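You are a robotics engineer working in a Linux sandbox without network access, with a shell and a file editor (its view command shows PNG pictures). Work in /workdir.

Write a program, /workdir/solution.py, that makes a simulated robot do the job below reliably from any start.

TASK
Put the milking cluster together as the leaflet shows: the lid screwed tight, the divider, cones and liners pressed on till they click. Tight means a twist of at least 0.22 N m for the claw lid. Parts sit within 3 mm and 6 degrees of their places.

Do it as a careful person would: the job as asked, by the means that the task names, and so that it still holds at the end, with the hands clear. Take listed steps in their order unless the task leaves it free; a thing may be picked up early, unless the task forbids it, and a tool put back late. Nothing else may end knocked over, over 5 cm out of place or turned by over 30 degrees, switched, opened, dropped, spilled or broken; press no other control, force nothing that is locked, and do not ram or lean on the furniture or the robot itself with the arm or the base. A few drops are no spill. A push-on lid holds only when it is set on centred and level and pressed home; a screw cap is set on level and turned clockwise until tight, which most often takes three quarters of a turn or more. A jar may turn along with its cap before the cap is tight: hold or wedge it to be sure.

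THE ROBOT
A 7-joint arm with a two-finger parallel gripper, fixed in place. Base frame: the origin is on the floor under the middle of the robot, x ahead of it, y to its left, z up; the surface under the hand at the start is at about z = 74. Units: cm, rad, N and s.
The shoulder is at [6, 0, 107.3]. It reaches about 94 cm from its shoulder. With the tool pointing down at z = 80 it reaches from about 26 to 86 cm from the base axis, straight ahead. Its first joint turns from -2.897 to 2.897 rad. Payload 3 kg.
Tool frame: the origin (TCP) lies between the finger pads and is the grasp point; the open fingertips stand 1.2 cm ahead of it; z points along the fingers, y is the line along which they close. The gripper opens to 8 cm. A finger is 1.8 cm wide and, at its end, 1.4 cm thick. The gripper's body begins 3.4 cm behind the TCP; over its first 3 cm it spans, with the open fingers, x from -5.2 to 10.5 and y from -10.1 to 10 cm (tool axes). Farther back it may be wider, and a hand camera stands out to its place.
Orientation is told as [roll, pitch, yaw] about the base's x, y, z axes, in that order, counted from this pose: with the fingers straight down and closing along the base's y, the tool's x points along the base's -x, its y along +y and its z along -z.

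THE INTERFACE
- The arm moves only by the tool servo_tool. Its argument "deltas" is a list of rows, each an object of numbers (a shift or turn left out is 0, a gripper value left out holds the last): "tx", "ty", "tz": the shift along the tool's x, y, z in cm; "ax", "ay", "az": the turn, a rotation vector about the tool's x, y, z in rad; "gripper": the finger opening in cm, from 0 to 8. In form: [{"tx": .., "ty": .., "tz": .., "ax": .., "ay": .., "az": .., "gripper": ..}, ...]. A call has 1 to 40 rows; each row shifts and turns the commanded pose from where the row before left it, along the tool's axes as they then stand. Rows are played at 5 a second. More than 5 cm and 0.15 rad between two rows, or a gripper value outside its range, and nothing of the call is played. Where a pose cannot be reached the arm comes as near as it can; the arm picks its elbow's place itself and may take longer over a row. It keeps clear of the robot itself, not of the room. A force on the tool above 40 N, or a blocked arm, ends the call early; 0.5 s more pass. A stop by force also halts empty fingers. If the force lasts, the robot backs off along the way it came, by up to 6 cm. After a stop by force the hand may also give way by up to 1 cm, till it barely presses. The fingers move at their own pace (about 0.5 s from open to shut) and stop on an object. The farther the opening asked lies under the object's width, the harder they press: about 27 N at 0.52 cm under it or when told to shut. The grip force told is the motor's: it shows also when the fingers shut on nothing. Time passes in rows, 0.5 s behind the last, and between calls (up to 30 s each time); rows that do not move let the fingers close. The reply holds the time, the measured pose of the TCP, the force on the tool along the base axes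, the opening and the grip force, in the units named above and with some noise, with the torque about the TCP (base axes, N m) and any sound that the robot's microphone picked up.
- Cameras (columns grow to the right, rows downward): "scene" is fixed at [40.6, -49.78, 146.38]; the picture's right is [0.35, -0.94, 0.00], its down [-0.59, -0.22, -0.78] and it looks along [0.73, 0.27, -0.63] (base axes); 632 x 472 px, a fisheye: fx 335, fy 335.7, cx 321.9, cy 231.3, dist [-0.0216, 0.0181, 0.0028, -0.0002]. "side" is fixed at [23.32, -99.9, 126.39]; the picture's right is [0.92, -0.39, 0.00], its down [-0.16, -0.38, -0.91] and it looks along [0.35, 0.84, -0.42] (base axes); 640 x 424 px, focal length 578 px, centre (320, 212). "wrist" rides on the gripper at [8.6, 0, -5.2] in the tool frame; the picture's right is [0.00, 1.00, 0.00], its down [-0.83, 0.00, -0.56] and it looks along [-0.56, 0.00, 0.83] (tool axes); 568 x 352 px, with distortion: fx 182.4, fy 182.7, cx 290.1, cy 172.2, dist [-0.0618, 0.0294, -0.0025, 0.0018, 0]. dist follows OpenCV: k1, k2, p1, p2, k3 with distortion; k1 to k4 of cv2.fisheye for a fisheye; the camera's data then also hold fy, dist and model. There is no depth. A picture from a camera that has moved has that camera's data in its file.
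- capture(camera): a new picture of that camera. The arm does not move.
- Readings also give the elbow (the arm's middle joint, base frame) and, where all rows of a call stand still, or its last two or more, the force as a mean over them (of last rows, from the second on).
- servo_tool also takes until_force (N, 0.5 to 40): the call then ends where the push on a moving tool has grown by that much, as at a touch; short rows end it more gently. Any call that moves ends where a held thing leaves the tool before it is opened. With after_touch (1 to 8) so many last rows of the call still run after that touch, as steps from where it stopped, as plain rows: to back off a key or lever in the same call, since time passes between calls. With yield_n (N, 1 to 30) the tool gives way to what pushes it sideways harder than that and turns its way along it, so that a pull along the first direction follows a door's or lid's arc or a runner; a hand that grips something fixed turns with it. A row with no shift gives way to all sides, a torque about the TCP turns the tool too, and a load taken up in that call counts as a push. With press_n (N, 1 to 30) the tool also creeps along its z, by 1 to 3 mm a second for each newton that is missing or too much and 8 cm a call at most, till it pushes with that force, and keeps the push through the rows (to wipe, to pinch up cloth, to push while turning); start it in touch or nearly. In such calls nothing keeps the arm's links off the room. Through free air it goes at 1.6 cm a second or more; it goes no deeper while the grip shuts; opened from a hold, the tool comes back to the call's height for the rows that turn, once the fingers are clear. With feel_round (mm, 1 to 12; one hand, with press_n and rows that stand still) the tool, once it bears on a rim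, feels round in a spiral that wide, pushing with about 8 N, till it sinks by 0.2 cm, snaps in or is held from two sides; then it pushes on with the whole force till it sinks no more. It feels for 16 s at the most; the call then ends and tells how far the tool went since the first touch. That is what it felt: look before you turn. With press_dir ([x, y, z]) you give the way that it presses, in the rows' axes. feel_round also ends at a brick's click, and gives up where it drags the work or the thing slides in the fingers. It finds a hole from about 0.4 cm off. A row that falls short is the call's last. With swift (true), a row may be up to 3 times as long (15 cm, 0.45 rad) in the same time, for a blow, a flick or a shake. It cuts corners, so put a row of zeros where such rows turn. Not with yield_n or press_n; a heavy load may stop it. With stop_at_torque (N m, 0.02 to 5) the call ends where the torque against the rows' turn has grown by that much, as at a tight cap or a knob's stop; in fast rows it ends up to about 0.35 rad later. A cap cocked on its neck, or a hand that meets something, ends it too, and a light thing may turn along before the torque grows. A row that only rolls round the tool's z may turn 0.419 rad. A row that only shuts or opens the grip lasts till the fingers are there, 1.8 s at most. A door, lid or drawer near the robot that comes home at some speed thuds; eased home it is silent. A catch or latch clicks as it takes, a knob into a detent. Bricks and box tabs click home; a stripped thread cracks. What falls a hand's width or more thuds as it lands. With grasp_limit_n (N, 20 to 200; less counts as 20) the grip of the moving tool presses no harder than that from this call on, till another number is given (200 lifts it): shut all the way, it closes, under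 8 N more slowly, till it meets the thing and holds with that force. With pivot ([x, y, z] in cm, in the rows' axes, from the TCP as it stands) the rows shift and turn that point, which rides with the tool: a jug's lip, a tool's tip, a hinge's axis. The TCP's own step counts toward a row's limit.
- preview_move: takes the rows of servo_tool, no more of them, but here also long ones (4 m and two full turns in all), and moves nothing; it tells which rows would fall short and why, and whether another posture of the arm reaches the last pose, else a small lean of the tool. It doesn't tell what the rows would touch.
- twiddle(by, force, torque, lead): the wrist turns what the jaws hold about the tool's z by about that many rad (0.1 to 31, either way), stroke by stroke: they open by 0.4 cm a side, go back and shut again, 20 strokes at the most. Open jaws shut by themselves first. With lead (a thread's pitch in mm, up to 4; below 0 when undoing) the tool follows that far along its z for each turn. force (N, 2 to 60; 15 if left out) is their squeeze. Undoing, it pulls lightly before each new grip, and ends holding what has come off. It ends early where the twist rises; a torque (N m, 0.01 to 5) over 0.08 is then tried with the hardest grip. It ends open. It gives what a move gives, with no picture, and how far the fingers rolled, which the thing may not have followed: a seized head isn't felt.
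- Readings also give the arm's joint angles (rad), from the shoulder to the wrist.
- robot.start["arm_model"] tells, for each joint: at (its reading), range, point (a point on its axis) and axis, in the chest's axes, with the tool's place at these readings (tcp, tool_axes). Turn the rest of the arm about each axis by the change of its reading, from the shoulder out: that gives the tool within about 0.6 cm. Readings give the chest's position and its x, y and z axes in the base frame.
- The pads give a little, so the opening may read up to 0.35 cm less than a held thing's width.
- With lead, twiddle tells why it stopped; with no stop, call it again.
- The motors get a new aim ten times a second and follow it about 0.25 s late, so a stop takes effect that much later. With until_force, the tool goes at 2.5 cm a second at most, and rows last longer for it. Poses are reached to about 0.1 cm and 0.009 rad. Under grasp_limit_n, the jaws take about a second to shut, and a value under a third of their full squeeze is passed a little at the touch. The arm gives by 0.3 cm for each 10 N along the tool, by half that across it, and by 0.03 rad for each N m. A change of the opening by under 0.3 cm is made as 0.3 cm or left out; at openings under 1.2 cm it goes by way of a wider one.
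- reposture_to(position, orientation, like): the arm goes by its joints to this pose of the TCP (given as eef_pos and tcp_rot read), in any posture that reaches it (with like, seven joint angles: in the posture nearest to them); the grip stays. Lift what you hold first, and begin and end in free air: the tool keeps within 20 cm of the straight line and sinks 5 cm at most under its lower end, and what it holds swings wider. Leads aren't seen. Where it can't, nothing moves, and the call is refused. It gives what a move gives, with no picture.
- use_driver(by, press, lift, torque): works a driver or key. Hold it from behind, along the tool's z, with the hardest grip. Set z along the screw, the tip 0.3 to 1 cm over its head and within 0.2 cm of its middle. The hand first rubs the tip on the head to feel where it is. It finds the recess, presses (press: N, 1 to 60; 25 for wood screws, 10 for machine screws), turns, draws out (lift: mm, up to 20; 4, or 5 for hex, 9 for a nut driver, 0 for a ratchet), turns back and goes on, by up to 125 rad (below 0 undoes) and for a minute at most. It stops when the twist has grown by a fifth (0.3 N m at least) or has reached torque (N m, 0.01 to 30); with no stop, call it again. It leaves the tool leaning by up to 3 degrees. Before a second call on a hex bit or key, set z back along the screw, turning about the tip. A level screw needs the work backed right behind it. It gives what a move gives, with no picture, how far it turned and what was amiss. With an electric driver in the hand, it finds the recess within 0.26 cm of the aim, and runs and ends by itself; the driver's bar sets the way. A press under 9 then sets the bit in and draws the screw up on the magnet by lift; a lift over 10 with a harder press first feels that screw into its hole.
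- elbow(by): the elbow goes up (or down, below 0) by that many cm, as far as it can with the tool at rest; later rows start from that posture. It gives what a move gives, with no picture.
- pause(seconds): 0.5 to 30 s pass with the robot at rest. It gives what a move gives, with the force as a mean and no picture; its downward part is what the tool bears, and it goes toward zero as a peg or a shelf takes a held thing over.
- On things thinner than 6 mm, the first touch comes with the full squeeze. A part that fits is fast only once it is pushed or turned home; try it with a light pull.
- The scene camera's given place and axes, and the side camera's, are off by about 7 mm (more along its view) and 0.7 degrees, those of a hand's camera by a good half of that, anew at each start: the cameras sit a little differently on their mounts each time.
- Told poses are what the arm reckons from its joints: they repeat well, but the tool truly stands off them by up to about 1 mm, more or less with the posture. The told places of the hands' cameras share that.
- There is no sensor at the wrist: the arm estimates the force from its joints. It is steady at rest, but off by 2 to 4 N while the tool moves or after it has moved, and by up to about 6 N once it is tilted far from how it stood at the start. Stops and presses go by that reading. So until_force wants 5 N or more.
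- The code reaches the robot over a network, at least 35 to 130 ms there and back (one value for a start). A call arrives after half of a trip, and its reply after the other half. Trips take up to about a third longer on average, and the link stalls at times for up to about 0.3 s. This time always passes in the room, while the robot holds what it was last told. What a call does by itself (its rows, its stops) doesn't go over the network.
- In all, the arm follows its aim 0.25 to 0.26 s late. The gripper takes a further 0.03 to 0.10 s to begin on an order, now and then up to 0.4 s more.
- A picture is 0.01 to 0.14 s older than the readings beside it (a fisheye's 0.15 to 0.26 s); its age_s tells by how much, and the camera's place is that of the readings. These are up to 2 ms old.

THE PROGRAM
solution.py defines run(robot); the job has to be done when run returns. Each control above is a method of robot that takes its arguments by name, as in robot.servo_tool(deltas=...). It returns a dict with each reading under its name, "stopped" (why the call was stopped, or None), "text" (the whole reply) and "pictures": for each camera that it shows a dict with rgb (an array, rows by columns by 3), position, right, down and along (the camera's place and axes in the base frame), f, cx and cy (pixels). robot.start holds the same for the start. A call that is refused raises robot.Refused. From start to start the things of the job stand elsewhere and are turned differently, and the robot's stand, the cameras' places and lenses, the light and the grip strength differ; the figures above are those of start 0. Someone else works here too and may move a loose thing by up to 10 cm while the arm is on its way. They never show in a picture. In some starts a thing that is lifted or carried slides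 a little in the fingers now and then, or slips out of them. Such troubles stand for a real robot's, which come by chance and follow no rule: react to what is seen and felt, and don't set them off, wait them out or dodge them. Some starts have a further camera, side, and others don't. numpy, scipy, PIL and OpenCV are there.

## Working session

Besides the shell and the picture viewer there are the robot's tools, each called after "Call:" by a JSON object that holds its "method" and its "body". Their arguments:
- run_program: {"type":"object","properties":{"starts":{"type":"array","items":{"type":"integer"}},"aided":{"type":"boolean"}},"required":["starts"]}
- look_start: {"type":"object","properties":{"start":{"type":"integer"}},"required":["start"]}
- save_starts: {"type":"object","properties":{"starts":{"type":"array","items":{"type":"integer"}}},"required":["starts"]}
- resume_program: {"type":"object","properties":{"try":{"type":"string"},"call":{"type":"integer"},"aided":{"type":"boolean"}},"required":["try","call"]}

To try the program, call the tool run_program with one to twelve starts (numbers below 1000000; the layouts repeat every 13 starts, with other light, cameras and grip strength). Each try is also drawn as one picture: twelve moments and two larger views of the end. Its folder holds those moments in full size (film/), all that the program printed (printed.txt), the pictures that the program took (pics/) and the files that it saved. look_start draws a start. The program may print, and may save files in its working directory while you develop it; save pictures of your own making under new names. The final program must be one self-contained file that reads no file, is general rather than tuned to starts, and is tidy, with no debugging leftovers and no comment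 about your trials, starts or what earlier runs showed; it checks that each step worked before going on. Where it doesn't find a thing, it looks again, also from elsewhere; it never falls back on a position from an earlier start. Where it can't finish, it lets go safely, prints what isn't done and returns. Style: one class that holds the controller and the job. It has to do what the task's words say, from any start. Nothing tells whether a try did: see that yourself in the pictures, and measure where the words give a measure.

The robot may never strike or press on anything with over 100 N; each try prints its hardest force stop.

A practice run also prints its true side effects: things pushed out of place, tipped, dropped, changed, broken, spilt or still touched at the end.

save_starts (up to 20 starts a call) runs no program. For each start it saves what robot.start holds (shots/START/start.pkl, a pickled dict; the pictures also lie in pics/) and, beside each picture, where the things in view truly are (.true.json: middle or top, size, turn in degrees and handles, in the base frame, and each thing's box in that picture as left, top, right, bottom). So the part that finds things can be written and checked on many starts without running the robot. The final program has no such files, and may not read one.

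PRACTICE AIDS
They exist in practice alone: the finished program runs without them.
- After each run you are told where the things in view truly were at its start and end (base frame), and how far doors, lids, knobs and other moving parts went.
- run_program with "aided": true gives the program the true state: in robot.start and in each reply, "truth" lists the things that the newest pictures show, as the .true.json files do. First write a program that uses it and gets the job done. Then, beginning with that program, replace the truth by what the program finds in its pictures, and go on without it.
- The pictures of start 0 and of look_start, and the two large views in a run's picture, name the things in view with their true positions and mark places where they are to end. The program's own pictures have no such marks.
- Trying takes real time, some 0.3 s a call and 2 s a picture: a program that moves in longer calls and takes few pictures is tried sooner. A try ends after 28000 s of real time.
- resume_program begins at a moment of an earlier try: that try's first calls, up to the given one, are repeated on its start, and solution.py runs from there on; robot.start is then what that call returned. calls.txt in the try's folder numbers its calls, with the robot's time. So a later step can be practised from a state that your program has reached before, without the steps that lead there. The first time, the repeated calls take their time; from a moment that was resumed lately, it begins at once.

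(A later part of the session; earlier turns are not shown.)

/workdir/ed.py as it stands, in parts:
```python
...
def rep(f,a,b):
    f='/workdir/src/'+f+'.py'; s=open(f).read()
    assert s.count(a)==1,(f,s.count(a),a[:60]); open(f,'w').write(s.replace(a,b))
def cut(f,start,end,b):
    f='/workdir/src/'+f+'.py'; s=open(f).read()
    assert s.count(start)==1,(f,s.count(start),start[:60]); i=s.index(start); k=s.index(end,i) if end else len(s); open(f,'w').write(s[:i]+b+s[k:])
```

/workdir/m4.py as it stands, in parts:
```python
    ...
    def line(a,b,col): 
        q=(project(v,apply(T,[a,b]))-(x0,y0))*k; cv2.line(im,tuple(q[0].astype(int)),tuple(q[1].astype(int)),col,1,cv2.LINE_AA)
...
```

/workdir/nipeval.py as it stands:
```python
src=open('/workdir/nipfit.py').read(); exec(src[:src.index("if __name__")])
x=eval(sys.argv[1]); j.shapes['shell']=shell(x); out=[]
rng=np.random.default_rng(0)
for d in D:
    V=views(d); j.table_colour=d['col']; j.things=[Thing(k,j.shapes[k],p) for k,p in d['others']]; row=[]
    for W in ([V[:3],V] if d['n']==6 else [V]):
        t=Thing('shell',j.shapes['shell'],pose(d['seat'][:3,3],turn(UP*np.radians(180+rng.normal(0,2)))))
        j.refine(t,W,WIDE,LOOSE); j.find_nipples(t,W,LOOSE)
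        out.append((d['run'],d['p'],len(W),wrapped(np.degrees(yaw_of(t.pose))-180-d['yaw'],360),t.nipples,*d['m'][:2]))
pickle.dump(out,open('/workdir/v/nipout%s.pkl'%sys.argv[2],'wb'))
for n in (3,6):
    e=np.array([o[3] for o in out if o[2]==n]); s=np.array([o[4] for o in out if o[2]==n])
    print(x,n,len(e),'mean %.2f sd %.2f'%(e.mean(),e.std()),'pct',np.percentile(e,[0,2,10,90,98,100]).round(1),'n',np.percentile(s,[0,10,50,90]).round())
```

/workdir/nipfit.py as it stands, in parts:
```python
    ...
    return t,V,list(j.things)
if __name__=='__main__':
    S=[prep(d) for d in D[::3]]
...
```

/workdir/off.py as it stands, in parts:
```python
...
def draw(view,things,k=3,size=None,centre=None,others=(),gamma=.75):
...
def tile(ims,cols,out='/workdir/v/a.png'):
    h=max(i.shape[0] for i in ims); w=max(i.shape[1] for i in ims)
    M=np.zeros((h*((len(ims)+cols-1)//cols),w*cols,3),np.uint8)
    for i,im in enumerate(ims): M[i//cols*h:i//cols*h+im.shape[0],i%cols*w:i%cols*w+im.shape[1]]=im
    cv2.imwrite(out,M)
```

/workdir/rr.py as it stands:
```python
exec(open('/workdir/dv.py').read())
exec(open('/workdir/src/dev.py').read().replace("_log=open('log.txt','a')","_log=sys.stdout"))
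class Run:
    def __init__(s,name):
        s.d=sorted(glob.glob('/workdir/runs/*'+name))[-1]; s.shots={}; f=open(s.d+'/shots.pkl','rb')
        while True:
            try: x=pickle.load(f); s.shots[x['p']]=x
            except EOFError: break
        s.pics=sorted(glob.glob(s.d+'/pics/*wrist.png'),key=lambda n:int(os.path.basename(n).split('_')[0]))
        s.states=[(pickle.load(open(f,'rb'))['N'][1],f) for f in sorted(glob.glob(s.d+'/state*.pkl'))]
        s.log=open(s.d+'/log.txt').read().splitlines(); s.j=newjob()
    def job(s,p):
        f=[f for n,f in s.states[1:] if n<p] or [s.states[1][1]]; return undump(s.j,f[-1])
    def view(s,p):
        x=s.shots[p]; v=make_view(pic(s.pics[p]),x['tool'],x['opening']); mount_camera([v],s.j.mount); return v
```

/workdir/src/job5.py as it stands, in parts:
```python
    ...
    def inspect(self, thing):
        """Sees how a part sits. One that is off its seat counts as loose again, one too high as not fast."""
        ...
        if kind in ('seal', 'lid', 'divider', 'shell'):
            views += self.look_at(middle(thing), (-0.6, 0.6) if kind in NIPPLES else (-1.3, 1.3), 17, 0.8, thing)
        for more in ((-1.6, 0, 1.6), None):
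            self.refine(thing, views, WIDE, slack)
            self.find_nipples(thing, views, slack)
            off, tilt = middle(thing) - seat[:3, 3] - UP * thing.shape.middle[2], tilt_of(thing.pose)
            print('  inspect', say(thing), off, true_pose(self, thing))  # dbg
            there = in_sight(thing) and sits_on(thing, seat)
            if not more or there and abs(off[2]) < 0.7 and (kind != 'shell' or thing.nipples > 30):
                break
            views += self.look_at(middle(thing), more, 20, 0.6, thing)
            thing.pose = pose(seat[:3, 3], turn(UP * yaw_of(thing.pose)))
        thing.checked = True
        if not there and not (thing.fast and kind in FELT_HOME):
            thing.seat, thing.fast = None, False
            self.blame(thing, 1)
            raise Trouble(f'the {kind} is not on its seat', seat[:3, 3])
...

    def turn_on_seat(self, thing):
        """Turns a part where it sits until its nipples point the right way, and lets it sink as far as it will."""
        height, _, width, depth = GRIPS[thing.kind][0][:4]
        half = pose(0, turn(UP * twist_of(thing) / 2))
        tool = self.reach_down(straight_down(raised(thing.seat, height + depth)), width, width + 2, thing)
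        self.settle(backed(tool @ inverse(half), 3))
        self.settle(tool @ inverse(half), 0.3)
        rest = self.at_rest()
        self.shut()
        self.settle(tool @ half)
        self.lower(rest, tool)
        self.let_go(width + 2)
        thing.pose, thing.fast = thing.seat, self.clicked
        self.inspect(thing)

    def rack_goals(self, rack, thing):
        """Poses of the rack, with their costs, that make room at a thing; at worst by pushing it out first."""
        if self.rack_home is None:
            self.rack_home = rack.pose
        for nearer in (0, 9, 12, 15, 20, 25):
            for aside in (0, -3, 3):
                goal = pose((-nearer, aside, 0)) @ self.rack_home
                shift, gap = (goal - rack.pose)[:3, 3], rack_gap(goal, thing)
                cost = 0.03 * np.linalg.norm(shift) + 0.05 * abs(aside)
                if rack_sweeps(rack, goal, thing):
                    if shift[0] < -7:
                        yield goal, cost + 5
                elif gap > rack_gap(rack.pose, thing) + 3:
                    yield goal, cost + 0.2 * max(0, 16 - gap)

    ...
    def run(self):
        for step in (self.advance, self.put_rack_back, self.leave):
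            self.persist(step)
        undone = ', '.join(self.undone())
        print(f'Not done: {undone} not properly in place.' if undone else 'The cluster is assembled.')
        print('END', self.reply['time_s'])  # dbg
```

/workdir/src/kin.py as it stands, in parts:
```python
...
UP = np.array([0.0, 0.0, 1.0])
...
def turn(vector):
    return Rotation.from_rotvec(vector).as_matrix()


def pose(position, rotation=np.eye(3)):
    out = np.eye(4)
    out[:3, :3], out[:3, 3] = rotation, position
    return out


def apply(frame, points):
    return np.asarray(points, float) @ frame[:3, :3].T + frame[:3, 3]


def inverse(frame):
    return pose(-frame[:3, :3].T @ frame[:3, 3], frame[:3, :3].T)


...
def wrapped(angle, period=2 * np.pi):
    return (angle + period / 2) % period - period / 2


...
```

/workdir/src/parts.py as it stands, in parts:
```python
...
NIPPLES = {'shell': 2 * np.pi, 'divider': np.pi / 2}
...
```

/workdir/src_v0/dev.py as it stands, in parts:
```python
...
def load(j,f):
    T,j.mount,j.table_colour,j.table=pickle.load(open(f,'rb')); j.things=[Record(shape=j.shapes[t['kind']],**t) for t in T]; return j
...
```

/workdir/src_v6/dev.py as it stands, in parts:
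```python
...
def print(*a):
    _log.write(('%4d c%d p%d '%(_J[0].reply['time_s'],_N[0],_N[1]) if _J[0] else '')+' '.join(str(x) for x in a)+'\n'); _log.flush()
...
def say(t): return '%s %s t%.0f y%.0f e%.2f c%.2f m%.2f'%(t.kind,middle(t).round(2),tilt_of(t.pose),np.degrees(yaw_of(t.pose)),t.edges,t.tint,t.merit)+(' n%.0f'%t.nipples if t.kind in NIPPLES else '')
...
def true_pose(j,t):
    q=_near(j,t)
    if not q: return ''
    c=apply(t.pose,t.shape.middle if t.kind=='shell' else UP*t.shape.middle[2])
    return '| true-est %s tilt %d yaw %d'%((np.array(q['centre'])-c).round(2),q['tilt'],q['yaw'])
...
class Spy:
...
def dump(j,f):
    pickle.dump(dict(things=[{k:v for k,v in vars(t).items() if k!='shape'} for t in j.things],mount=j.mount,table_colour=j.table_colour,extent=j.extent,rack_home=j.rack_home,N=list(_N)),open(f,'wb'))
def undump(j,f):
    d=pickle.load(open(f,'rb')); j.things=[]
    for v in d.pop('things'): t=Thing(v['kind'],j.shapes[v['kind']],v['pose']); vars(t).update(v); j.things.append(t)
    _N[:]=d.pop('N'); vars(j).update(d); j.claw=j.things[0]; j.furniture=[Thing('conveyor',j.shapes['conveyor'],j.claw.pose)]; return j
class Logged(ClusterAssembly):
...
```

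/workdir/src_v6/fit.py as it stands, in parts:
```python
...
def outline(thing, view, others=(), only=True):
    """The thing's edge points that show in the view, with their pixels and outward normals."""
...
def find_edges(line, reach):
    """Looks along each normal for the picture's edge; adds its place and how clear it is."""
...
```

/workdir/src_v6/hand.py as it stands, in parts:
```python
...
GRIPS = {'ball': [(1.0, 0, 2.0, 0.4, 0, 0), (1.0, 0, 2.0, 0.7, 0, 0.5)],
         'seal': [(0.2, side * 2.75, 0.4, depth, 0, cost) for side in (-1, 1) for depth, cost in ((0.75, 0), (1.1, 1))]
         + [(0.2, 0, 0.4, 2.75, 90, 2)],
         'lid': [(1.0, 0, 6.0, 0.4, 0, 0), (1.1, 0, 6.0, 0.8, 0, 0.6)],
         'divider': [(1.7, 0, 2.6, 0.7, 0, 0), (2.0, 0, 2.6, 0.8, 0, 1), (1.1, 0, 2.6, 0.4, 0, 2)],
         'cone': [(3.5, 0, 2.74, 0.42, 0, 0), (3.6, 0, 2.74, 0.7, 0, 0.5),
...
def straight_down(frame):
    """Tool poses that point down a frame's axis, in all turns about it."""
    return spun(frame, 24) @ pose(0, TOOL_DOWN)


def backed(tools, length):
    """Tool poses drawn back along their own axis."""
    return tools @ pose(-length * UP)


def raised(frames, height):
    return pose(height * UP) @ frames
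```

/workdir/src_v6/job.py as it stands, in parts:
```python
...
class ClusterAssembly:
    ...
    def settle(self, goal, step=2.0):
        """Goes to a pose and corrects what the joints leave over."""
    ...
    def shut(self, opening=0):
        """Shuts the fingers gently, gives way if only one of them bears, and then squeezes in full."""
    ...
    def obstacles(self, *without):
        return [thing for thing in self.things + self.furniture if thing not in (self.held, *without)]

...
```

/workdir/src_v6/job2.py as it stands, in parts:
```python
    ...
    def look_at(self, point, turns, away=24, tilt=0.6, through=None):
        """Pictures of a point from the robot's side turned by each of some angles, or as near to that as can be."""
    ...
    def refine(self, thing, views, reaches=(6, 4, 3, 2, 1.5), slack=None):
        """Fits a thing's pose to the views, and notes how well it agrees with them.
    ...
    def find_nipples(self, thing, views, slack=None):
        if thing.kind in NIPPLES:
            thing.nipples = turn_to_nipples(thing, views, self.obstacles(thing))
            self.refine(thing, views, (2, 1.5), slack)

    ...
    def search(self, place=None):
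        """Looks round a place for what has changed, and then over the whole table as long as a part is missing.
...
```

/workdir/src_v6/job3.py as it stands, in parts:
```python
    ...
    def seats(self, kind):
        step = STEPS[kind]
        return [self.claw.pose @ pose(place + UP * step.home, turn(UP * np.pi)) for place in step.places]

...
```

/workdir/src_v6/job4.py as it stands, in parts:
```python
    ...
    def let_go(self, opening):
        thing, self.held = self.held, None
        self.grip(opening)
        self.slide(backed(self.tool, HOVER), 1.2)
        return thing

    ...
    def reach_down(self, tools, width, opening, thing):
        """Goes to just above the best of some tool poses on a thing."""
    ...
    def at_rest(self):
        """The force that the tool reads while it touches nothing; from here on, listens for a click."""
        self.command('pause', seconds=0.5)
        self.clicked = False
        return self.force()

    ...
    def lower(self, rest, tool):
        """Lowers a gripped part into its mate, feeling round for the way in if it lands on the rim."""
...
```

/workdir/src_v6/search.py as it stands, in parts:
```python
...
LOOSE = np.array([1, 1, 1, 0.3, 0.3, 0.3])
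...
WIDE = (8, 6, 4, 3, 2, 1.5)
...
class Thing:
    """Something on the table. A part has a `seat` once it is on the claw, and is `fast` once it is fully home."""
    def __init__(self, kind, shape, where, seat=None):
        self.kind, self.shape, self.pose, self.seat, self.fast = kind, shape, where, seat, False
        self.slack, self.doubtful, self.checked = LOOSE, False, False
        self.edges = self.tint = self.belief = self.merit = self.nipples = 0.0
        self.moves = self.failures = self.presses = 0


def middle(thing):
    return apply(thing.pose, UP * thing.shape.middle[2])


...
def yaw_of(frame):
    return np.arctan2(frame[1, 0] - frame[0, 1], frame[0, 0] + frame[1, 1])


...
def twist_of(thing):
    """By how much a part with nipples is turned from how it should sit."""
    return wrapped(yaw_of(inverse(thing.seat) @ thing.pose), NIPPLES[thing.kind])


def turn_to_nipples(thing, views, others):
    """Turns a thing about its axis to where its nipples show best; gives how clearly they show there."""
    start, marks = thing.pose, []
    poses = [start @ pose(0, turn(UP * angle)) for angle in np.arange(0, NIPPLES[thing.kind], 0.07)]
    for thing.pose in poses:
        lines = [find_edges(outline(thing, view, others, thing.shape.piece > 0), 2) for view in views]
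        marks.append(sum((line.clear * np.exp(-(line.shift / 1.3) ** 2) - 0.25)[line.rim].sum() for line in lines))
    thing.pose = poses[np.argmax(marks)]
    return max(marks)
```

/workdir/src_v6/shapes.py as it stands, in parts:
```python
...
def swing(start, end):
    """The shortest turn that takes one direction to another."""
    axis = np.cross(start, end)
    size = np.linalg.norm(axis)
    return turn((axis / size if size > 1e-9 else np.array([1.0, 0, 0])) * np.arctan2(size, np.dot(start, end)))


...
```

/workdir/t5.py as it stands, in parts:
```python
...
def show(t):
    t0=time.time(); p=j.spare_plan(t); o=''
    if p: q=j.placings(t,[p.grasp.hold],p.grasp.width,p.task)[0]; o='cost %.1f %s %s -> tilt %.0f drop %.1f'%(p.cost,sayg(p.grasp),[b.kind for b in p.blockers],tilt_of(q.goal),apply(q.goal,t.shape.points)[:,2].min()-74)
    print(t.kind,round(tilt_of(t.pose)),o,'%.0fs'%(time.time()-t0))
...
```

```bash
cd /workdir && cut -c1-170 runs/048_start133/log.txt | head -50
```

```text
1568 c0 p0 shell shell [73.27 -4.34 86.4 ] t0 y-178 e0.83 c0.83 m1.13 n0 1.5438715539556258 
1568 c0 p0 shell shell [60.47 -4.33 86.4 ] t0 y-180 e0.81 c0.81 m1.09 n0 0.13843273488494467 
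1568 c0 p0 shell shell [60.48  8.47 86.4 ] t0 y-180 e0.85 c0.85 m1.07 n0 0.22498706120233056 
1568 c0 p0 shell shell [73.28  8.46 86.4 ] t0 y-179 e0.86 c0.86 m1.07 n0 1.1842438823331054 
1586 c9 p0     shut [-0.03 -0.1  -0.05] p [73.25, 8.47, 94.18] F [-0.7, 0.7, 0.0] g 5.35/18.5  
1587 c10 p0 p [73.25, 8.47, 94.18] F [-0.7, 0.7, 0.0] g 5.3/40.0   [0.0, 0.15, 0.01]
1589 c12 p0 p [73.34, 8.48, 94.19] F [-1.3, 1.1, 0.6] g 5.3/39.7   [-0.21, -0.03, -0.13]
1591 c14 p0 p [73.24, 8.5, 94.18] F [-0.5, 1.1, 0.1] g 5.3/40.2   [0.09, 0.07, -0.04]
1594 c16 p0 p [73.27, 8.38, 94.25] F [-0.4, 1.2, 0.0] g 5.3/39.7   [0.03, 0.02, 0.26]
1605 c24 p1 turned liner [73.28  8.46 90.15] t0 y60 e0.83 c0.94 m1.31 0.12
1605 c24 p1    T shell [60.0, -4.4, 86.4] -90.0 0
1605 c24 p1    T shell [72.8, 8.3, 86.4] -94.0 0
1605 c24 p1    T shell [72.8, -4.4, 86.4] -88.0 0
1605 c24 p1    T shell [60.1, 8.4, 86.4] -89.0 0
1605 c24 p1    T liner [73.4, 8.3, 90.2] -146.0 0
1605 c24 p1    T liner [60.6, 8.4, 90.2] -82.0 0
1605 c24 p1    T liner [73.4, -4.4, 90.2] -107.0 0
1605 c24 p1    T liner [60.6, -4.4, 90.2] -75.0 0
1621 c35 p1     shut [ 0.05 -0.13  0.01] p [60.47, -4.37, 94.19] F [-0.1, 0.2, 1.3] g 5.37/19.1  
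1622 c36 p1 p [60.47, -4.37, 94.19] F [-0.1, 0.1, 1.3] g 5.32/39.6   [-0.04, 0.32, 0.12]
1624 c38 p1 p [60.48, -4.27, 94.22] F [-0.2, -0.3, 0.9] g 5.32/39.8   [-0.09, 0.14, -0.13]
1626 c40 p1 p [60.44, -4.32, 94.21] F [-0.3, 0.1, 0.2] g 5.32/39.5   [0.04, -0.02, -0.07]
1628 c42 p1 p [60.55, -4.34, 94.21] F [-1.0, -0.2, 0.1] g 5.32/39.7   [-0.16, 0.14, -0.14]
1634 c47 p2 turned liner [60.47 -4.33 90.15] t0 y90 e0.92 c0.94 m1.30 -0.12
1634 c47 p2    T shell [60.1, -4.4, 86.4] -83.0 0
1634 c47 p2    T shell [72.8, 8.3, 86.4] -94.0 0
1634 c47 p2    T shell [72.8, -4.4, 86.4] -88.0 0
1634 c47 p2    T shell [60.1, 8.4, 86.4] -89.0 0
1634 c47 p2    T liner [73.4, 8.3, 90.2] -146.0 0
1634 c47 p2    T liner [60.6, 8.4, 90.2] -82.0 0
1634 c47 p2    T liner [73.4, -4.4, 90.2] -107.0 0
1634 c47 p2    T liner [60.7, -4.4, 90.2] -68.0 0
```

```bash
cd /workdir && python - <<'E'
from ed import *
cut('job5',"    def turn_on_seat(self, thing):","    def rack_goals",'''    def turn_back(self, thing, angle):
        """Turns a part back by an angle where it sits, and lets it sink as far as it will."""
        height, _, width, depth = GRIPS[thing.kind][0][:4]
        half = pose(0, turn(UP * angle / 2))
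        tool = self.reach_down(straight_down(raised(thing.seat, height + depth)), width, width + 2, thing)
        self.settle(backed(tool @ inverse(half), 3))
        self.settle(tool @ inverse(half), 0.3)
        rest = self.at_rest()
        self.shut()
        self.settle(tool @ half)
        self.lower(rest, tool)
        self.let_go(width + 2)

    def turn_on_seat(self, thing):
        """Turns a part on its seat until its nipples point the right way."""
        self.turn_back(thing, twist_of(thing))
        thing.pose, thing.fast = thing.seat, self.clicked
        self.inspect(thing)

    def align_cup(self):
        """Sees whether a liner has turned its shell, and turns both back by its head; tells whether one was left."""
        for liner in self.things:
            if liner.kind == 'liner' and liner.fast and liner.looks < 3:
                liner.looks += 1
                shell = min((thing for thing in self.things if thing.kind == 'shell'),
                            key=lambda thing: np.linalg.norm(middle(thing) - middle(liner)))
                before, views = shell.pose, []
                for turns in ((-0.9, 0, 0.9), (-1.4, -0.45, 0.45, 1.4)):
                    views += self.look_at(apply(before, (2.8, 0, 3.9)), turns, 15, 0.9, shell)
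                    shell.pose = before
                    self.refine(shell, views, WIDE, LOOSE)
                    self.find_nipples(shell, views, LOOSE)
                    print('  align', len(views), say(shell), '%.1f' % np.degrees(twist_of(shell)), true_pose(self, shell))  # dbg
                    if shell.nipples > 40:
                        break
                shell.pose = pose(before[:3, 3], turn(UP * yaw_of(shell.pose if shell.nipples > 40 else before)))
                if abs(twist_of(shell)) < 0.045:
                    liner.looks = 3
                else:
                    self.turn_back(liner, twist_of(shell))
                    shell.pose = shell.seat
                return True
        return False

''')
rep('job5',"for step in (self.advance, self.put_rack_back, self.leave):","for step in (self.advance, self.align_cup, self.put_rack_back, self.leave):")
rep('job5',"(kind != 'shell' or thing.nipples > 30)","(kind != 'shell' or thing.nipples > 35)")
rep('search',"self.moves = self.failures = self.presses = 0","self.moves = self.failures = self.presses = self.looks = 0")
E
cat > src/exp_turn.py <<'E'
def run(robot):
    import glob
    st=pickle.load(open('/workdir/shots/3/start.pkl','rb')); robot.start['arm_model']=st['arm_model']
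    if 'chest position' not in robot.start: robot.start['chest position']=st['chest position']
    j=Logged(Spy(robot)); _J[0]=j; undump(j,sorted(glob.glob('/workdir/runs/RUN/state*.pkl'))[-1]); _N[:]=[0,0]
    try: j.run()
    except Exception: print(traceback.format_exc())
E
sed 's/RUN/046_start133/' src/exp_turn.py > v/exp.py; ./build.sh src/dev.py v/exp.py; tail -2 runs/048_start133/calls.txt
```

```text
1225 1634.2 s pause
1226 1634.2 s capture
```

Call:
{"method": "resume_program", "body": {"try": "048_start133", "call": 1226, "aided": true}}

```text
start 133: the program ran to its end; ended at 1848 s after 164 calls; force stops 0; side effects: none; picture: runs/049_start133/film.png
truly, at the start (base frame, cm): valve ball middle [53.3, 46.2, 75.0], turned -71.0 degrees; claw seal middle [77.7, 39.3, 75.8], turned -92.0 degrees; teat cup shell middle [75.4, -49.7, 79.9], turned 105.0 degrees; teat cup shell middle [54.3, -11.0, 79.9], turned 165.0 degrees; teat cup shell middle [54.3, -26.1, 79.9], turned 85.0 degrees; teat cup shell middle [62.6, -44.2, 79.9], turned -3.0 degrees; claw lid middle [79.1, 20.1, 76.8], turned 15.0 degrees; air divider middle [81.4, 4.1, 75.1], turned 51.0 degrees; amber sight cone middle [60.5, 25.0, 76.1], turned -52.0 degrees; teat cup liner middle [64.7, 23.7, 76.1], turned 153.0 degrees; amber sight cone middle [54.9, 53.4, 76.1], turned 117.0 degrees; teat cup liner middle [79.4, -8.8, 76.1], turned -153.0 degrees; amber sight cone middle [80.4, 11.3, 76.1], turned 79.0 degrees; teat cup liner middle [70.2, -24.6, 76.3], turned -19.0 degrees; amber sight cone middle [67.3, 34.5, 76.1], turned -91.0 degrees; teat cup liner middle [66.8, -34.9, 76.1], turned -169.0 degrees
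truly, at the end (base frame, cm): teat cup shell middle [60.0, -4.4, 86.4], turned -86.0 degrees; teat cup shell middle [72.8, 8.3, 86.4], turned -89.0 degrees; teat cup shell middle [72.8, -4.4, 86.4], turned -88.0 degrees; teat cup shell middle [60.1, 8.4, 86.4], turned -89.0 degrees; claw lid middle [67.0, 2.0, 80.9], turned -151.0 degrees; air divider middle [67.0, 2.0, 83.0], turned 92.0 degrees; amber sight cone middle [73.4, -4.4, 80.2], turned -107.0 degrees; teat cup liner middle [73.4, 8.3, 90.2], turned -141.0 degrees; amber sight cone middle [60.6, -4.4, 80.2], turned 69.0 degrees; teat cup liner middle [60.6, 8.4, 90.2], turned -82.0 degrees; amber sight cone middle [73.4, 8.4, 80.2], turned 57.0 degrees; teat cup liner middle [73.4, -4.4, 90.2], turned -107.0 degrees; amber sight cone middle [60.6, 8.4, 80.2], turned -87.0 degrees; teat cup liner middle [60.6, -4.4, 90.2], turned -71.0 degrees
```

```bash
cd /workdir && cut -c1-170 runs/049_start133/log.txt | grep -v "push\|shut" | head -50
```

```text
1649 c12 p3   align 3 shell [73.27  8.39 86.29] t0 y175 e0.78 c0.78 m1.07 n43 -5.1 | true-est [ 0.08 -0.14  0.12] tilt 0 yaw -94
1674 c29 p3   lowered -0.09 p [73.33, 8.45, 93.51] F [-1.2, 1.0, 11.8] g 5.37/40.9   
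1693 c44 p6   align 3 shell [73.27  8.39 86.36] t0 y-179 e0.73 c0.73 m1.07 n47 0.9 | true-est [ 0.08 -0.08  0.04] tilt 0 yaw -89
1710 c58 p9   align 3 shell [60.5  -4.27 86.37] t1 y-172 e0.82 c0.82 m1.09 n47 8.5 | true-est [ 0.15 -0.05  0.02] tilt 0 yaw -83
1731 c74 p9   lowered 0.01 p [60.52, -4.35, 93.61] F [-2.2, 0.4, 10.3] g 5.39/41.0   
1751 c90 p12   align 3 shell [60.53 -4.35 86.32] t0 y175 e0.79 c0.79 m1.09 n41 -5.4 | true-est [ 0.02 -0.1   0.08] tilt 0 yaw -92
1779 c112 p12   lowered -0.03 p [60.51, -4.31, 93.57] F [-2.1, 0.9, 12.5] g 5.39/41.0   
1800 c128 p15   align 3 shell [60.53 -4.29 86.28] t0 y-179 e0.77 c0.77 m1.09 n46 1.3 | true-est [ 0.03 -0.09  0.12] tilt 0 yaw -86
1822 c146 p18   align 3 shell [73.26 -4.3  86.43] t0 y-179 e0.76 c0.76 m1.13 n48 1.1 | true-est [ 0.1  -0.09 -0.03] tilt 0 yaw -88
1843 c163 p21   align 3 shell [60.54  8.52 86.3 ] t1 y-179 e0.74 c0.74 m1.07 n51 1.2 | true-est [ 0.12 -0.11  0.09] tilt 0 yaw -89
1848 c164 p21 The cluster is assembled.
1848 c164 p21 END 1848.0
```

```bash
cd /workdir && cat > alshow.py <<'E'
exec(open('/workdir/rr.py').read())
R=Run(sys.argv[1]); ims=[]
j=undump(R.j,sorted(glob.glob(R.d+'/state*.pkl'))[-1]); j.robot=None
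print(len(R.pics),[os.path.basename(p) for p in R.pics[:3]])
for ps,xy,yaw in eval(sys.argv[2]):
    t=min([t for t in j.things if t.kind=='shell'],key=lambda t:np.linalg.norm(middle(t)[:2]-xy)); V=[R.view(p) for p in ps]
    t.pose=pose(t.seat[:3,3],turn(UP*np.radians(270+yaw)))
    j.refine(t,V,WIDE,LOOSE); t.pose=pose(t.pose[:3,3],swing(UP,t.pose[:3,2])@turn(UP*np.radians(270+yaw))); print(say(t))
    for v in V:
        c=apply(t.pose,(1.5,0,5)); ims.append(np.hstack([draw(v,[],2,130,c),draw(v,[t],4,65,c,j.obstacles(t))]))
tile(ims,3)
E
python alshow.py 049_start133 "[((10,11,12),(60.5,-4.3),-92),((13,14,15),(60.5,-4.3),-86),((7,8,9),(60.5,-4.3),-83),((1,2,3),(73.3,8.4),-94)]"
```

```text
22 ['1290_wrist.png', '1294_wrist.png', '1298_wrist.png']
shell [60.53 -4.35 86.31] t0 y178 e0.79 c0.79 m1.09 n35
shell [60.52 -4.3  86.29] t0 y-176 e0.77 c0.77 m1.09 n35
shell [60.51 -4.27 86.35] t0 y-173 e0.81 c0.81 m1.09 n35
shell [73.27  8.39 86.29] t0 y176 e0.75 c0.75 m1.07 n32
```

View /workdir/v/a.png

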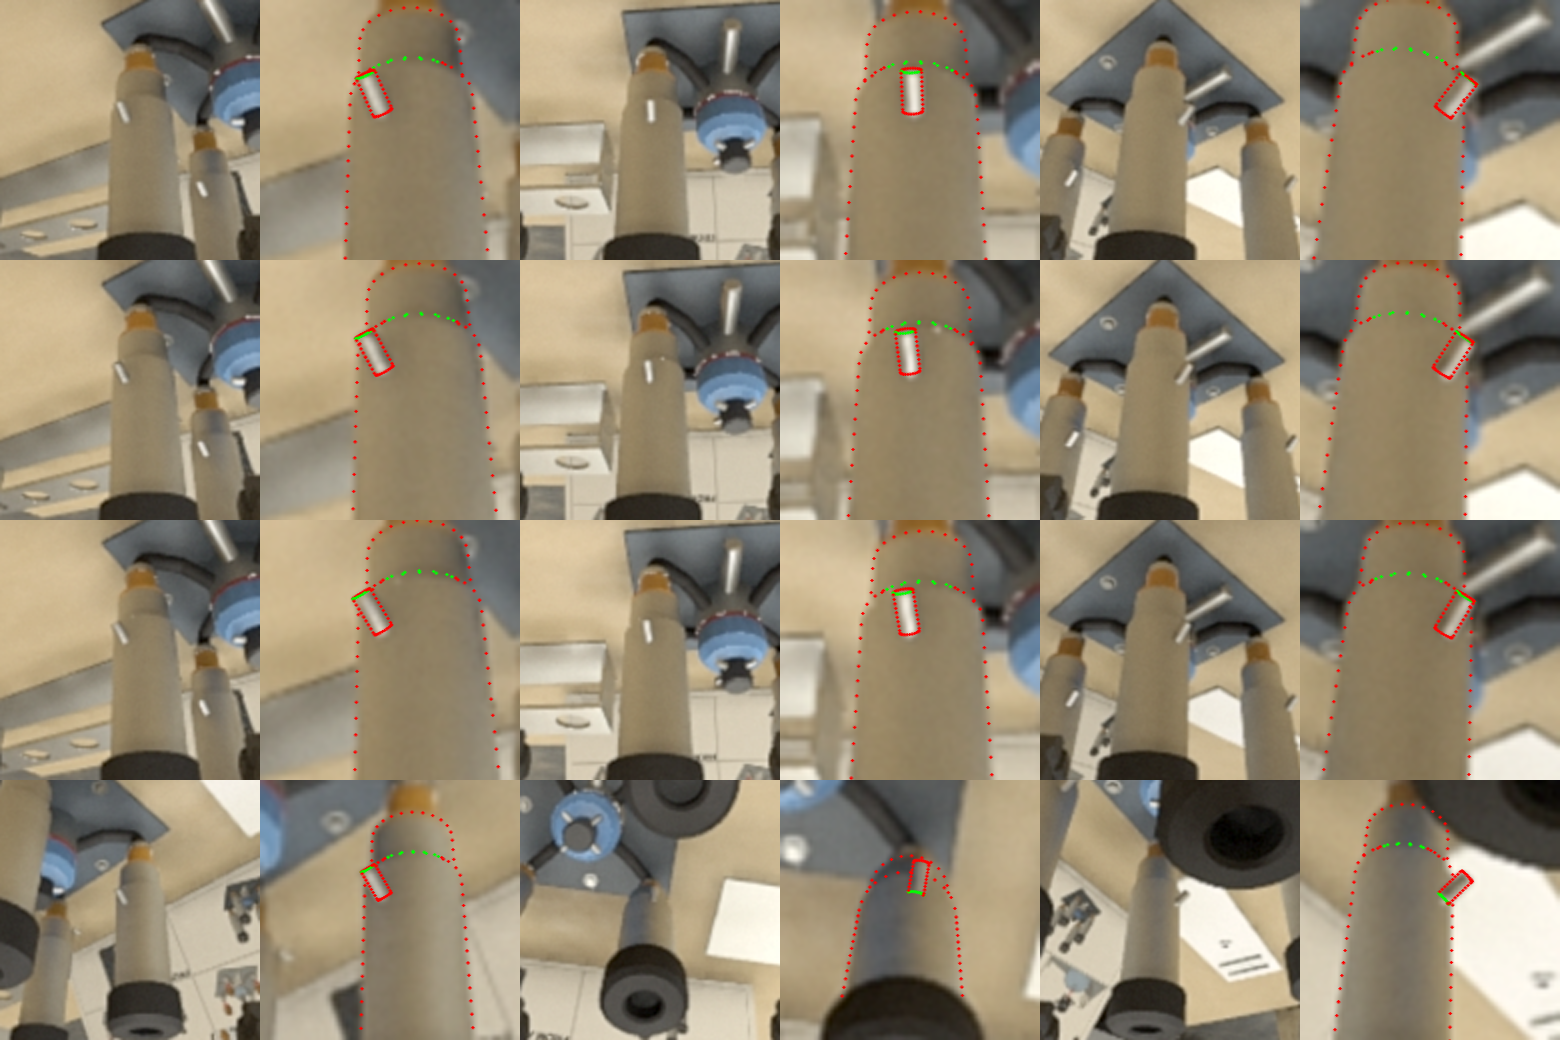

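```bash
cd /workdir && cat > nipdata2.py <<'E'
exec(open('/workdir/rr.py').read())
import re
D=[]
for name in sys.argv[1:]:
    R=Run(name); j=undump(R.j,sorted(glob.glob(R.d+'/state*.pkl'))[-1]); off=1 if len(R.pics)>len(R.shots) else 0
    for l in R.log:
        if '  align' in l:
            p=int(re.search(r' p(\d+)',l).group(1)); n=int(re.search(r'align (\d+)',l).group(1))
            m=np.array(re.search(r'shell \[([^\]]*)\]',l).group(1).split(),float); yaw=int(re.search(r'yaw (-?\d+)',l).group(1))
            seat=min(j.seats('shell'),key=lambda s:np.linalg.norm(s[:2,3]-m[:2]))
            others=[(t.kind,t.pose) for t in j.things if t.kind=='claw' or t.seat is not None and not (t.kind=='shell' and np.allclose(t.seat,seat))]
            D.append(dict(run=name,p=p,n=n,seat=seat,m=m,yaw=yaw+90,others=others,mount=j.mount,col=j.table_colour,
                shots=[(R.pics[q-1+off],R.shots[q]['tool'],R.shots[q]['opening']) for q in range(p-n+1,p+1)]))
pickle.dump(D,open('/workdir/v/nip2.pkl','wb')); sys.stdout.write('%d\n'%len(D))
E
python nipdata2.py 049_start133; cat > nipcurve.py <<'E'
src=open('/workdir/nipfit.py').read(); exec(src[:src.index("if __name__")])
A=np.radians(np.arange(-12,12.1,.75)); out=[]
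which=sys.argv[1]; D=pickle.load(open('/workdir/v/%s.pkl'%which,'rb'))
if len(sys.argv)>2: D=D[int(sys.argv[2])::2]
for d in D:
    V=views(d); j.table_colour=d['col']; j.things=[Thing(k,j.shapes[k],p) for k,p in d['others']]
    for W in ([V[:3],V] if d['n']>3 else [V]):
        t=Thing('shell',j.shapes['shell'],pose(d['seat'][:3,3],turn(UP*np.radians(180))))
        j.refine(t,W,WIDE,LOOSE); base=pose(t.pose[:3,3],swing(UP,t.pose[:3,2])@turn(UP*np.radians(180+d['yaw'])))
        j.find_nipples(t,W,LOOSE); cur=wrapped(np.degrees(yaw_of(t.pose))-180-d['yaw'],360); M=[]
        for a in A:
            t.pose=base@pose(0,turn(UP*a)); L=[find_edges(outline(t,v,j.things,t.shape.piece>0),2) for v in W]
            M.append([[(l.clear*np.exp(-(l.shift/w)**2)-.25)[l.rim].sum() for l in L] for w in (1.3,2.0)])
        out.append(dict(n=len(W),cur=cur,M=np.array(M),score=t.nipples,run=d['run'],p=d['p']))
pickle.dump(out,open('/workdir/v/curve_%s%s.pkl'%(which,''.join(sys.argv[2:])),'wb'))
E
python nipcurve.py nip2; (python nipcurve.py nip 0 & python nipcurve.py nip 1; wait); cat > nipan.py <<'E'
import pickle,numpy as np,sys
A=np.arange(-12,12.1,.75)
def soft(m,share): w=np.maximum(m-share*m.max(),0); return (w*A).sum()/w.sum()
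for name,files in (('bare',['nip0','nip1']),('liner',['nip2'])):
    O=sum((pickle.load(open('/workdir/v/curve_%s.pkl'%f,'rb')) for f in files),[])
    for n in sorted({o['n'] for o in O}):
        S=[o for o in O if o['n']==n and o['score']>25]
        est={'cur':[o['cur'] for o in S]}
        for k in (0,1):
            for share in (.5,.7,.85): est['soft%d %.2f'%(k,share)]=[soft(o['M'][:,k].sum(1),share) for o in S]
        for key,e in est.items(): e=np.array(e); print(name,n,len(e),key,'mean %.2f sd %.2f max %.1f'%(e.mean(),e.std(),np.abs(e).max()))
E
python nipan.py
```

```text
7
bare 3 191 cur mean 0.09 sd 0.78 max 2.9
bare 3 191 soft0 0.50 mean -0.31 sd 0.97 max 2.9
bare 3 191 soft0 0.70 mean -0.09 sd 0.80 max 2.5
bare 3 191 soft0 0.85 mean 0.01 sd 0.79 max 2.6
bare 3 191 soft1 0.50 mean -0.50 sd 1.12 max 3.6
bare 3 191 soft1 0.70 mean -0.43 sd 0.97 max 3.2
bare 3 191 soft1 0.85 mean -0.31 sd 0.89 max 2.8
bare 6 154 cur mean 0.10 sd 0.60 max 1.9
bare 6 154 soft0 0.50 mean -0.17 sd 0.66 max 3.1
bare 6 154 soft0 0.70 mean -0.04 sd 0.59 max 1.8
bare 6 154 soft0 0.85 mean 0.01 sd 0.59 max 1.7
bare 6 154 soft1 0.50 mean -0.44 sd 0.75 max 3.3
bare 6 154 soft1 0.70 mean -0.39 sd 0.69 max 2.8
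bare 6 154 soft1 0.85 mean -0.28 sd 0.65 max 2.3
liner 3 7 cur mean -0.96 sd 1.58 max 3.4
liner 3 7 soft0 0.50 mean -0.34 sd 0.72 max 1.5
liner 3 7 soft0 0.70 mean -0.42 sd 0.74 max 1.3
liner 3 7 soft0 0.85 mean -0.57 sd 0.90 max 1.6
liner 3 7 soft1 0.50 mean -0.46 sd 0.96 max 2.2
liner 3 7 soft1 0.70 mean -0.44 sd 0.77 max 1.7
liner 3 7 soft1 0.85 mean -0.46 sd 0.82 max 1.8
```

```bash
cd /workdir && python - <<'E'
from ed import *
cut('search',"def turn_to_nipples(thing, views, others):",None,'''def turn_to_nipples(thing, views, others):
    """Turns a thing about its axis to the middle of where its nipples show best; gives how clearly they show."""
    start = thing.pose

    def mark(angle):
        thing.pose = start @ pose(0, turn(UP * angle))
        lines = [find_edges(outline(thing, view, others, thing.shape.piece > 0), 2) for view in views]
        return sum((line.clear * np.exp(-(line.shift / 1.3) ** 2) - 0.25)[line.rim].sum() for line in lines)
    best, peak = max((mark(angle), angle) for angle in np.arange(0, NIPPLES[thing.kind], 0.07))
    angles = peak + np.linspace(-0.16, 0.16, 17)
    weights = np.maximum([mark(angle) - 0.7 * best for angle in angles], 1e-9)
    thing.pose = start @ pose(0, turn(UP * np.average(angles, weights=weights)))
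    return best
''')
rep('job5',"""                    self.find_nipples(shell, views, LOOSE)
""","""                    shell.nipples = turn_to_nipples(shell, views, self.obstacles(shell))
""")
rep('job5',"if shell.nipples > 40:","if shell.nipples > 35:")
rep('job5',"shell.pose if shell.nipples > 40 else","shell.pose if shell.nipples > 35 else")
E
sed 's/RUN/046_start135/' src/exp_turn.py > v/exp.py; ./build.sh src/dev.py v/exp.py; python nipeval.py "[4.48,3.06,3.68,.32]" c
```

```text
[4.48, 3.06, 3.68, 0.32] 3 210 mean 0.11 sd 0.84 pct [-2.3 -1.5 -1.   1.   1.6  4. ] n [ 7. 26. 39. 52.]
[4.48, 3.06, 3.68, 0.32] 6 154 mean 0.09 sd 0.60 pct [-1.7 -1.2 -0.7  0.8  1.2  1.9] n [30. 59. 79. 97.]
```

Call:
{"method": "resume_program", "body": {"try": "046_start135", "call": 1461, "aided": true}}

```text
start 135: the program ran to its end; ended at 2394 s after 300 calls; force stops 0; side effects: none; picture: runs/050_start135/film.png
truly, at the start (base frame, cm): valve ball middle [78.3, 3.6, 75.0], turned -169.0 degrees; claw seal middle [76.8, 31.2, 75.8], turned -85.0 degrees; teat cup shell middle [67.1, -27.2, 79.9], turned 171.0 degrees; teat cup shell middle [43.4, -25.5, 79.9], turned -160.0 degrees; teat cup shell middle [52.3, -11.3, 79.9], turned -124.0 degrees; teat cup shell middle [57.2, -53.2, 79.9], turned -75.0 degrees; claw lid middle [79.9, 11.9, 76.8], turned -116.0 degrees; air divider middle [67.3, 42.1, 75.1], turned 166.0 degrees; amber sight cone middle [53.6, 21.4, 76.1], turned -120.0 degrees; teat cup liner middle [79.3, -11.2, 76.2], turned -42.0 degrees; amber sight cone middle [42.3, -5.7, 76.1], turned 25.0 degrees; teat cup liner middle [83.9, -45.7, 76.1], turned -64.0 degrees; amber sight cone middle [62.7, 10.4, 76.1],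 turned 32.0 degrees; teat cup liner middle [66.3, -41.9, 76.1], turned -125.0 degrees; amber sight cone middle [67.4, 26.8, 76.1], turned -108.0 degrees; teat cup liner middle [53.2, -42.8, 76.1], turned -126.0 degrees
truly, at the end (base frame, cm): valve ball middle [66.9, -8.1, 77.2], turned -162.0 degrees; claw seal middle [67.0, -8.0, 78.7], turned -101.0 degrees; teat cup shell middle [72.9, -1.6, 86.4], turned -86.0 degrees; teat cup shell middle [72.9, -14.4, 86.4], turned -89.0 degrees; teat cup shell middle [60.0, -14.4, 86.4], turned -90.0 degrees; teat cup shell middle [60.0, -1.6, 86.4], turned -90.0 degrees; claw lid middle [67.0, -8.0, 80.9], turned 75.0 degrees; air divider middle [67.0, -8.0, 83.0], turned 91.0 degrees; amber sight cone middle [60.6, -1.6, 80.2], turned -164.0 degrees; teat cup liner middle [73.4, -14.4, 90.2], turned -101.0 degrees; amber sight cone middle [73.4, -14.4, 80.2], turned -47.0 degrees; teat cup liner middle [60.6, -14.4, 90.2], turned -45.0 degrees; amber sight cone middle [73.4, -1.6, 80.2], turned 5.0 degrees; teat cup liner middle [60.6, -1.6, 90.2], turned -92.0 degrees; amber sight cone middle [60.6, -14.4, 80.2], turned -173.0 degrees; teat cup liner middle [73.4, -1.6, 90.2], turned -107.0 degrees
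```

```bash
cd /workdir && cut -c1-170 runs/050_start135/log.txt | grep -v "push\|shut" | head -30; sed 's/RUN/046_start136/' src/exp_turn.py > v/exp.py; ./build.sh src/dev.py v/exp.py
```

```text
1990 c14 p3   align 3 shell [73.34 -1.52 86.54] t1 y179 e0.78 c0.78 m1.11 n52 -0.7 | true-est [ 0.12 -0.08 -0.14] tilt 0 yaw -86
2007 c28 p6   align 3 shell [60.5  -1.58 86.48] t0 y179 e0.77 c0.77 m1.13 n55 -1.6 | true-est [ 0.05 -0.04 -0.08] tilt 0 yaw -90
2026 c43 p9   align 3 shell [ 73.39 -14.34  86.44] t0 y-180 e0.80 c0.80 m0.99 n41 0.4 | true-est [ 0.06 -0.05 -0.04] tilt 0 yaw -89
2042 c56 p12   align 3 shell [ 60.55 -14.35  86.46] t0 y178 e0.86 c0.86 m0.81 n56 -1.7 | true-est [ 0.01 -0.06 -0.07] tilt 0 yaw -90
2042 c56 p12 rack [ 61.6  -42.75  74.  ] [ 76.23 -43.02  74.  ]
2058 c65 p12   gripped p [61.44, -40.28, 82.05] F [0.9, -0.3, 0.4] g 0.0/15.8  
2058 c65 p12 TROUBLE the fingers missed the rack [ 61.6  -42.75  77.98] p [61.44, -40.28, 82.05] F [0.9, -0.3, 0.4] g 0.0/15.8   
2058 c65 p12 Looking again: the fingers missed the rack.
2079 c82 p15 rack [ 63.13 -42.72  74.  ] [ 76.23 -43.02  74.  ]
2095 c91 p15   gripped p [63.35, -40.19, 82.07] F [-1.4, -0.7, 3.8] g 0.0/21.2  
2095 c91 p15 TROUBLE the fingers missed the rack [ 63.13 -42.72  77.98] p [63.35, -40.19, 82.07] F [-1.4, -0.7, 3.8] g 0.0/21.2   
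2095 c91 p15 Looking again: the fingers missed the rack.
2116 c108 p18 rack [ 63.48 -42.57  74.  ] [ 76.23 -43.02  74.  ]
2132 c117 p18   gripped p [63.63, -40.07, 82.07] F [0.8, -1.6, 0.2] g 0.0/17.0  
2132 c117 p18 TROUBLE the fingers missed the rack [ 63.48 -42.57  77.98] p [63.63, -40.07, 82.07] F [0.8, -1.6, 0.2] g 0.0/17.0   
2132 c117 p18 Looking again: the fingers missed the rack.
2153 c134 p21 rack [ 63.57 -42.51  74.  ] [ 76.23 -43.02  74.  ]
2168 c143 p21   gripped p [63.73, -40.03, 82.12] F [1.1, -0.4, 2.2] g 0.0/15.5  
2168 c143 p21 TROUBLE the fingers missed the rack [ 63.57 -42.51  77.98] p [63.73, -40.03, 82.12] F [1.1, -0.4, 2.2] g 0.0/15.5   
2168 c143 p21 Looking again: the fingers missed the rack.
2190 c160 p24 rack [ 63.57 -42.51  74.  ] [ 76.23 -43.02  74.  ]
2205 c169 p24   gripped p [63.67, -39.98, 82.1] F [0.6, 2.0, 0.8] g 0.0/20.8  
2205 c169 p24 TROUBLE the fingers missed the rack [ 63.57 -42.51  77.98] p [63.67, -39.98, 82.1] F [0.6, 2.0, 0.8] g 0.0/20.8   
2205 c169 p24 Looking again: the fingers missed the rack.
2226 c186 p27 rack [ 63.56 -42.45  74.  ] [ 76.23 -43.02  74.  ]
2242 c195 p27   gripped p [63.75, -39.98, 82.08] F [-0.4, -0.1, 3.4] g 0.0/14.9  
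2242 c195 p27 TROUBLE the fingers missed the rack [ 63.56 -42.45  77.98] p [63.75, -39.98, 82.08] F [-0.4, -0.1, 3.4] g 0.0/14.9   
2242 c195 p27 Looking again: the fingers missed the rack.
2263 c212 p30 rack [ 63.61 -42.36  74.  ] [ 76.23 -43.02  74.  ]
2278 c221 p30   gripped p [63.77, -39.94, 82.13] F [1.8, 0.5, 1.9] g 0.0/18.1  
```

```bash
cd /workdir && grep -c . runs/050_start135/log.txt && tail -3 runs/050_start135/log.txt | cut -c1-150; sed -i 's/R.view(p) for p in ps/R.view(p) for p in ps/' alshow.py; python alshow.py 050_start135 "[((1,2,3),(73.3,-1.5),-86),((4,5,6),(60.5,-1.5),-90),((10,11,12),(60.5,-14.3),-90)]"
```

```text
56
2386 c297 p39 Giving up: the fingers missed the rack.
2393 c300 p39 The cluster is assembled.
2393 c300 p39 END 2393.9
39 ['1532_wrist.png', '1536_wrist.png', '1540_wrist.png']
shell [73.39 -1.53 86.42] t0 y-176 e0.74 c0.74 m1.11 n48
shell [60.63 -1.57 86.38] t1 y180 e0.72 c0.72 m1.13 n31
shell [ 60.59 -14.35  86.43] t0 y180 e0.77 c0.77 m0.81 n34
```

View /workdir/v/a.png

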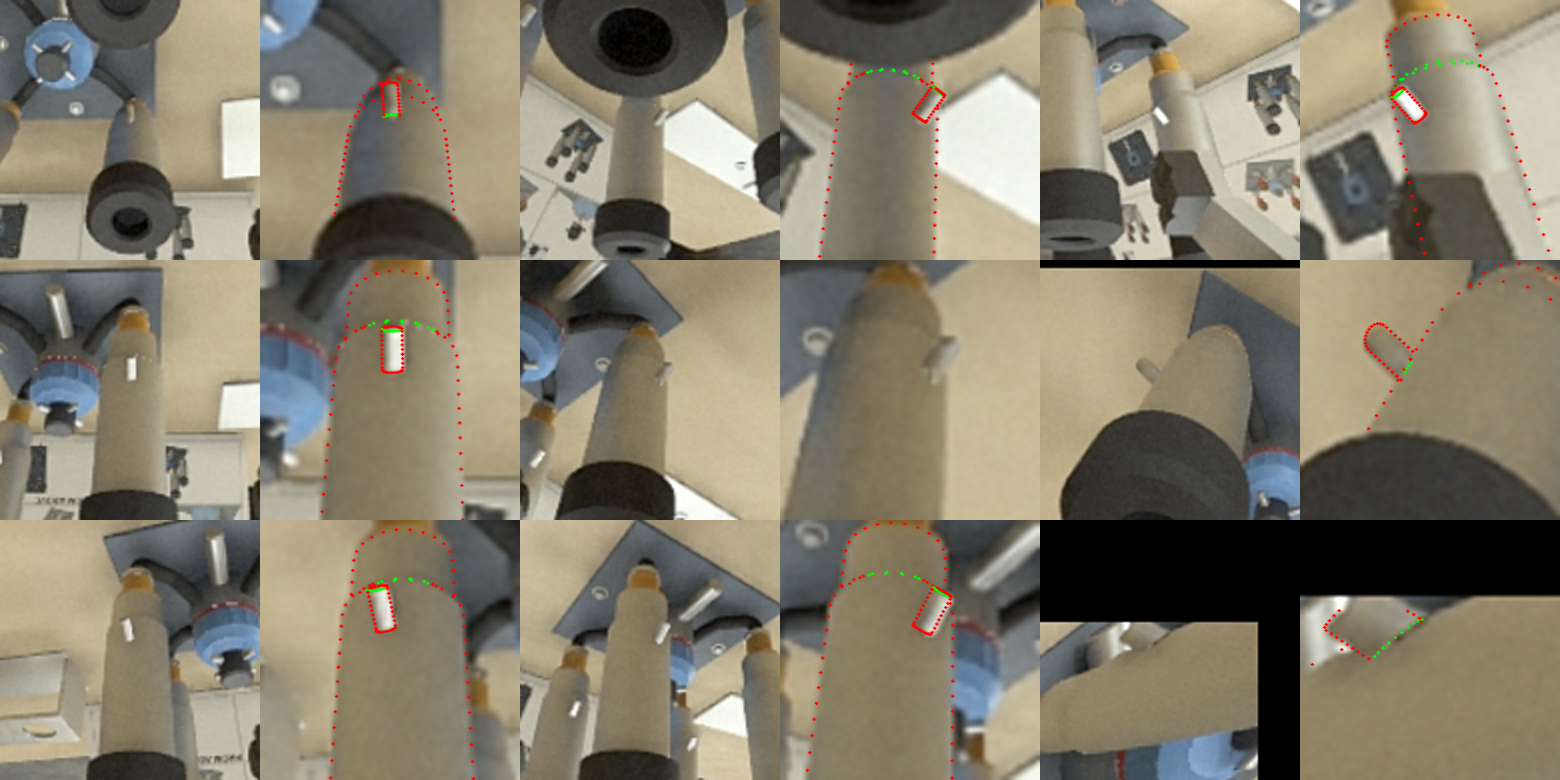

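```bash
cd /workdir && sed -i "s/pic(s.pics\[p\])/pic(s.pics[p-(len(s.pics)==len(s.shots))])/" rr.py && python alshow.py 050_start135 "[((1,2,3),(73.3,-1.5),-86),((4,5,6),(60.5,-1.5),-90),((7,8,9),(73.3,-14.3),-89),((10,11,12),(60.5,-14.3),-90)]"; python nipdata2.py 049_start133 050_start135; python nipcurve.py nip2; python - <<'E'
import pickle,numpy as np
np.set_printoptions(precision=0,suppress=True,linewidth=200)
A=np.arange(-12,12.1,.75)
for o in pickle.load(open('/workdir/v/curve_nip2.pkl','rb')):
    M=o['M'][:,0]; print(o['run'],o['p'],'cur %.1f'%o['cur'],'peaks',A[M.argmax(0)],M.max(0),'sum',A[M.sum(1).argmax()])
E
```

```text
39 ['1532_wrist.png', '1536_wrist.png', '1540_wrist.png']
shell [73.33 -1.52 86.54] t1 y-176 e0.79 c0.79 m1.11 n48
shell [60.5  -1.58 86.48] t0 y180 e0.77 c0.77 m1.13 n31
shell [ 73.39 -14.34  86.44] t0 y-179 e0.80 c0.80 m0.99 n35
shell [ 60.55 -14.35  86.46] t0 y180 e0.86 c0.86 m0.81 n34
11
049_start133 3 cur -1.1 peaks [ 4. -4.  0.] [19. 13. 20.] sum -0.75
049_start133 6 cur -0.2 peaks [ 2. -1.  2.] [16. 18. 16.] sum 0.75
049_start133 9 cur 0.1 peaks [ 2. -1. -1.] [18. 14. 17.] sum 0.0
049_start133 12 cur -2.8 peaks [ 3.  0. -3.] [16. 14. 19.] sum -3.0
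049_start133 15 cur -2.5 peaks [ 3. -4. -2.] [19. 11. 21.] sum -1.5
049_start133 18 cur -0.9 peaks [-1. -2.  0.] [14. 14. 21.] sum -0.75
049_start133 21 cur 0.4 peaks [2. 2. 0.] [20. 14. 22.] sum 0.75
050_start135 3 cur -5.0 peaks [-4. -3. -8.] [16. 18. 25.] sum -3.0
050_start135 6 cur -1.0 peaks [-1. -3.  2.] [25. 23. 11.] sum -1.5
050_start135 9 cur 0.4 peaks [ 1. -2.  8.] [10. 19. 16.] sum 0.0
050_start135 12 cur -1.0 peaks [ 0. -2. -4.] [18. 22. 19.] sum -1.5
```

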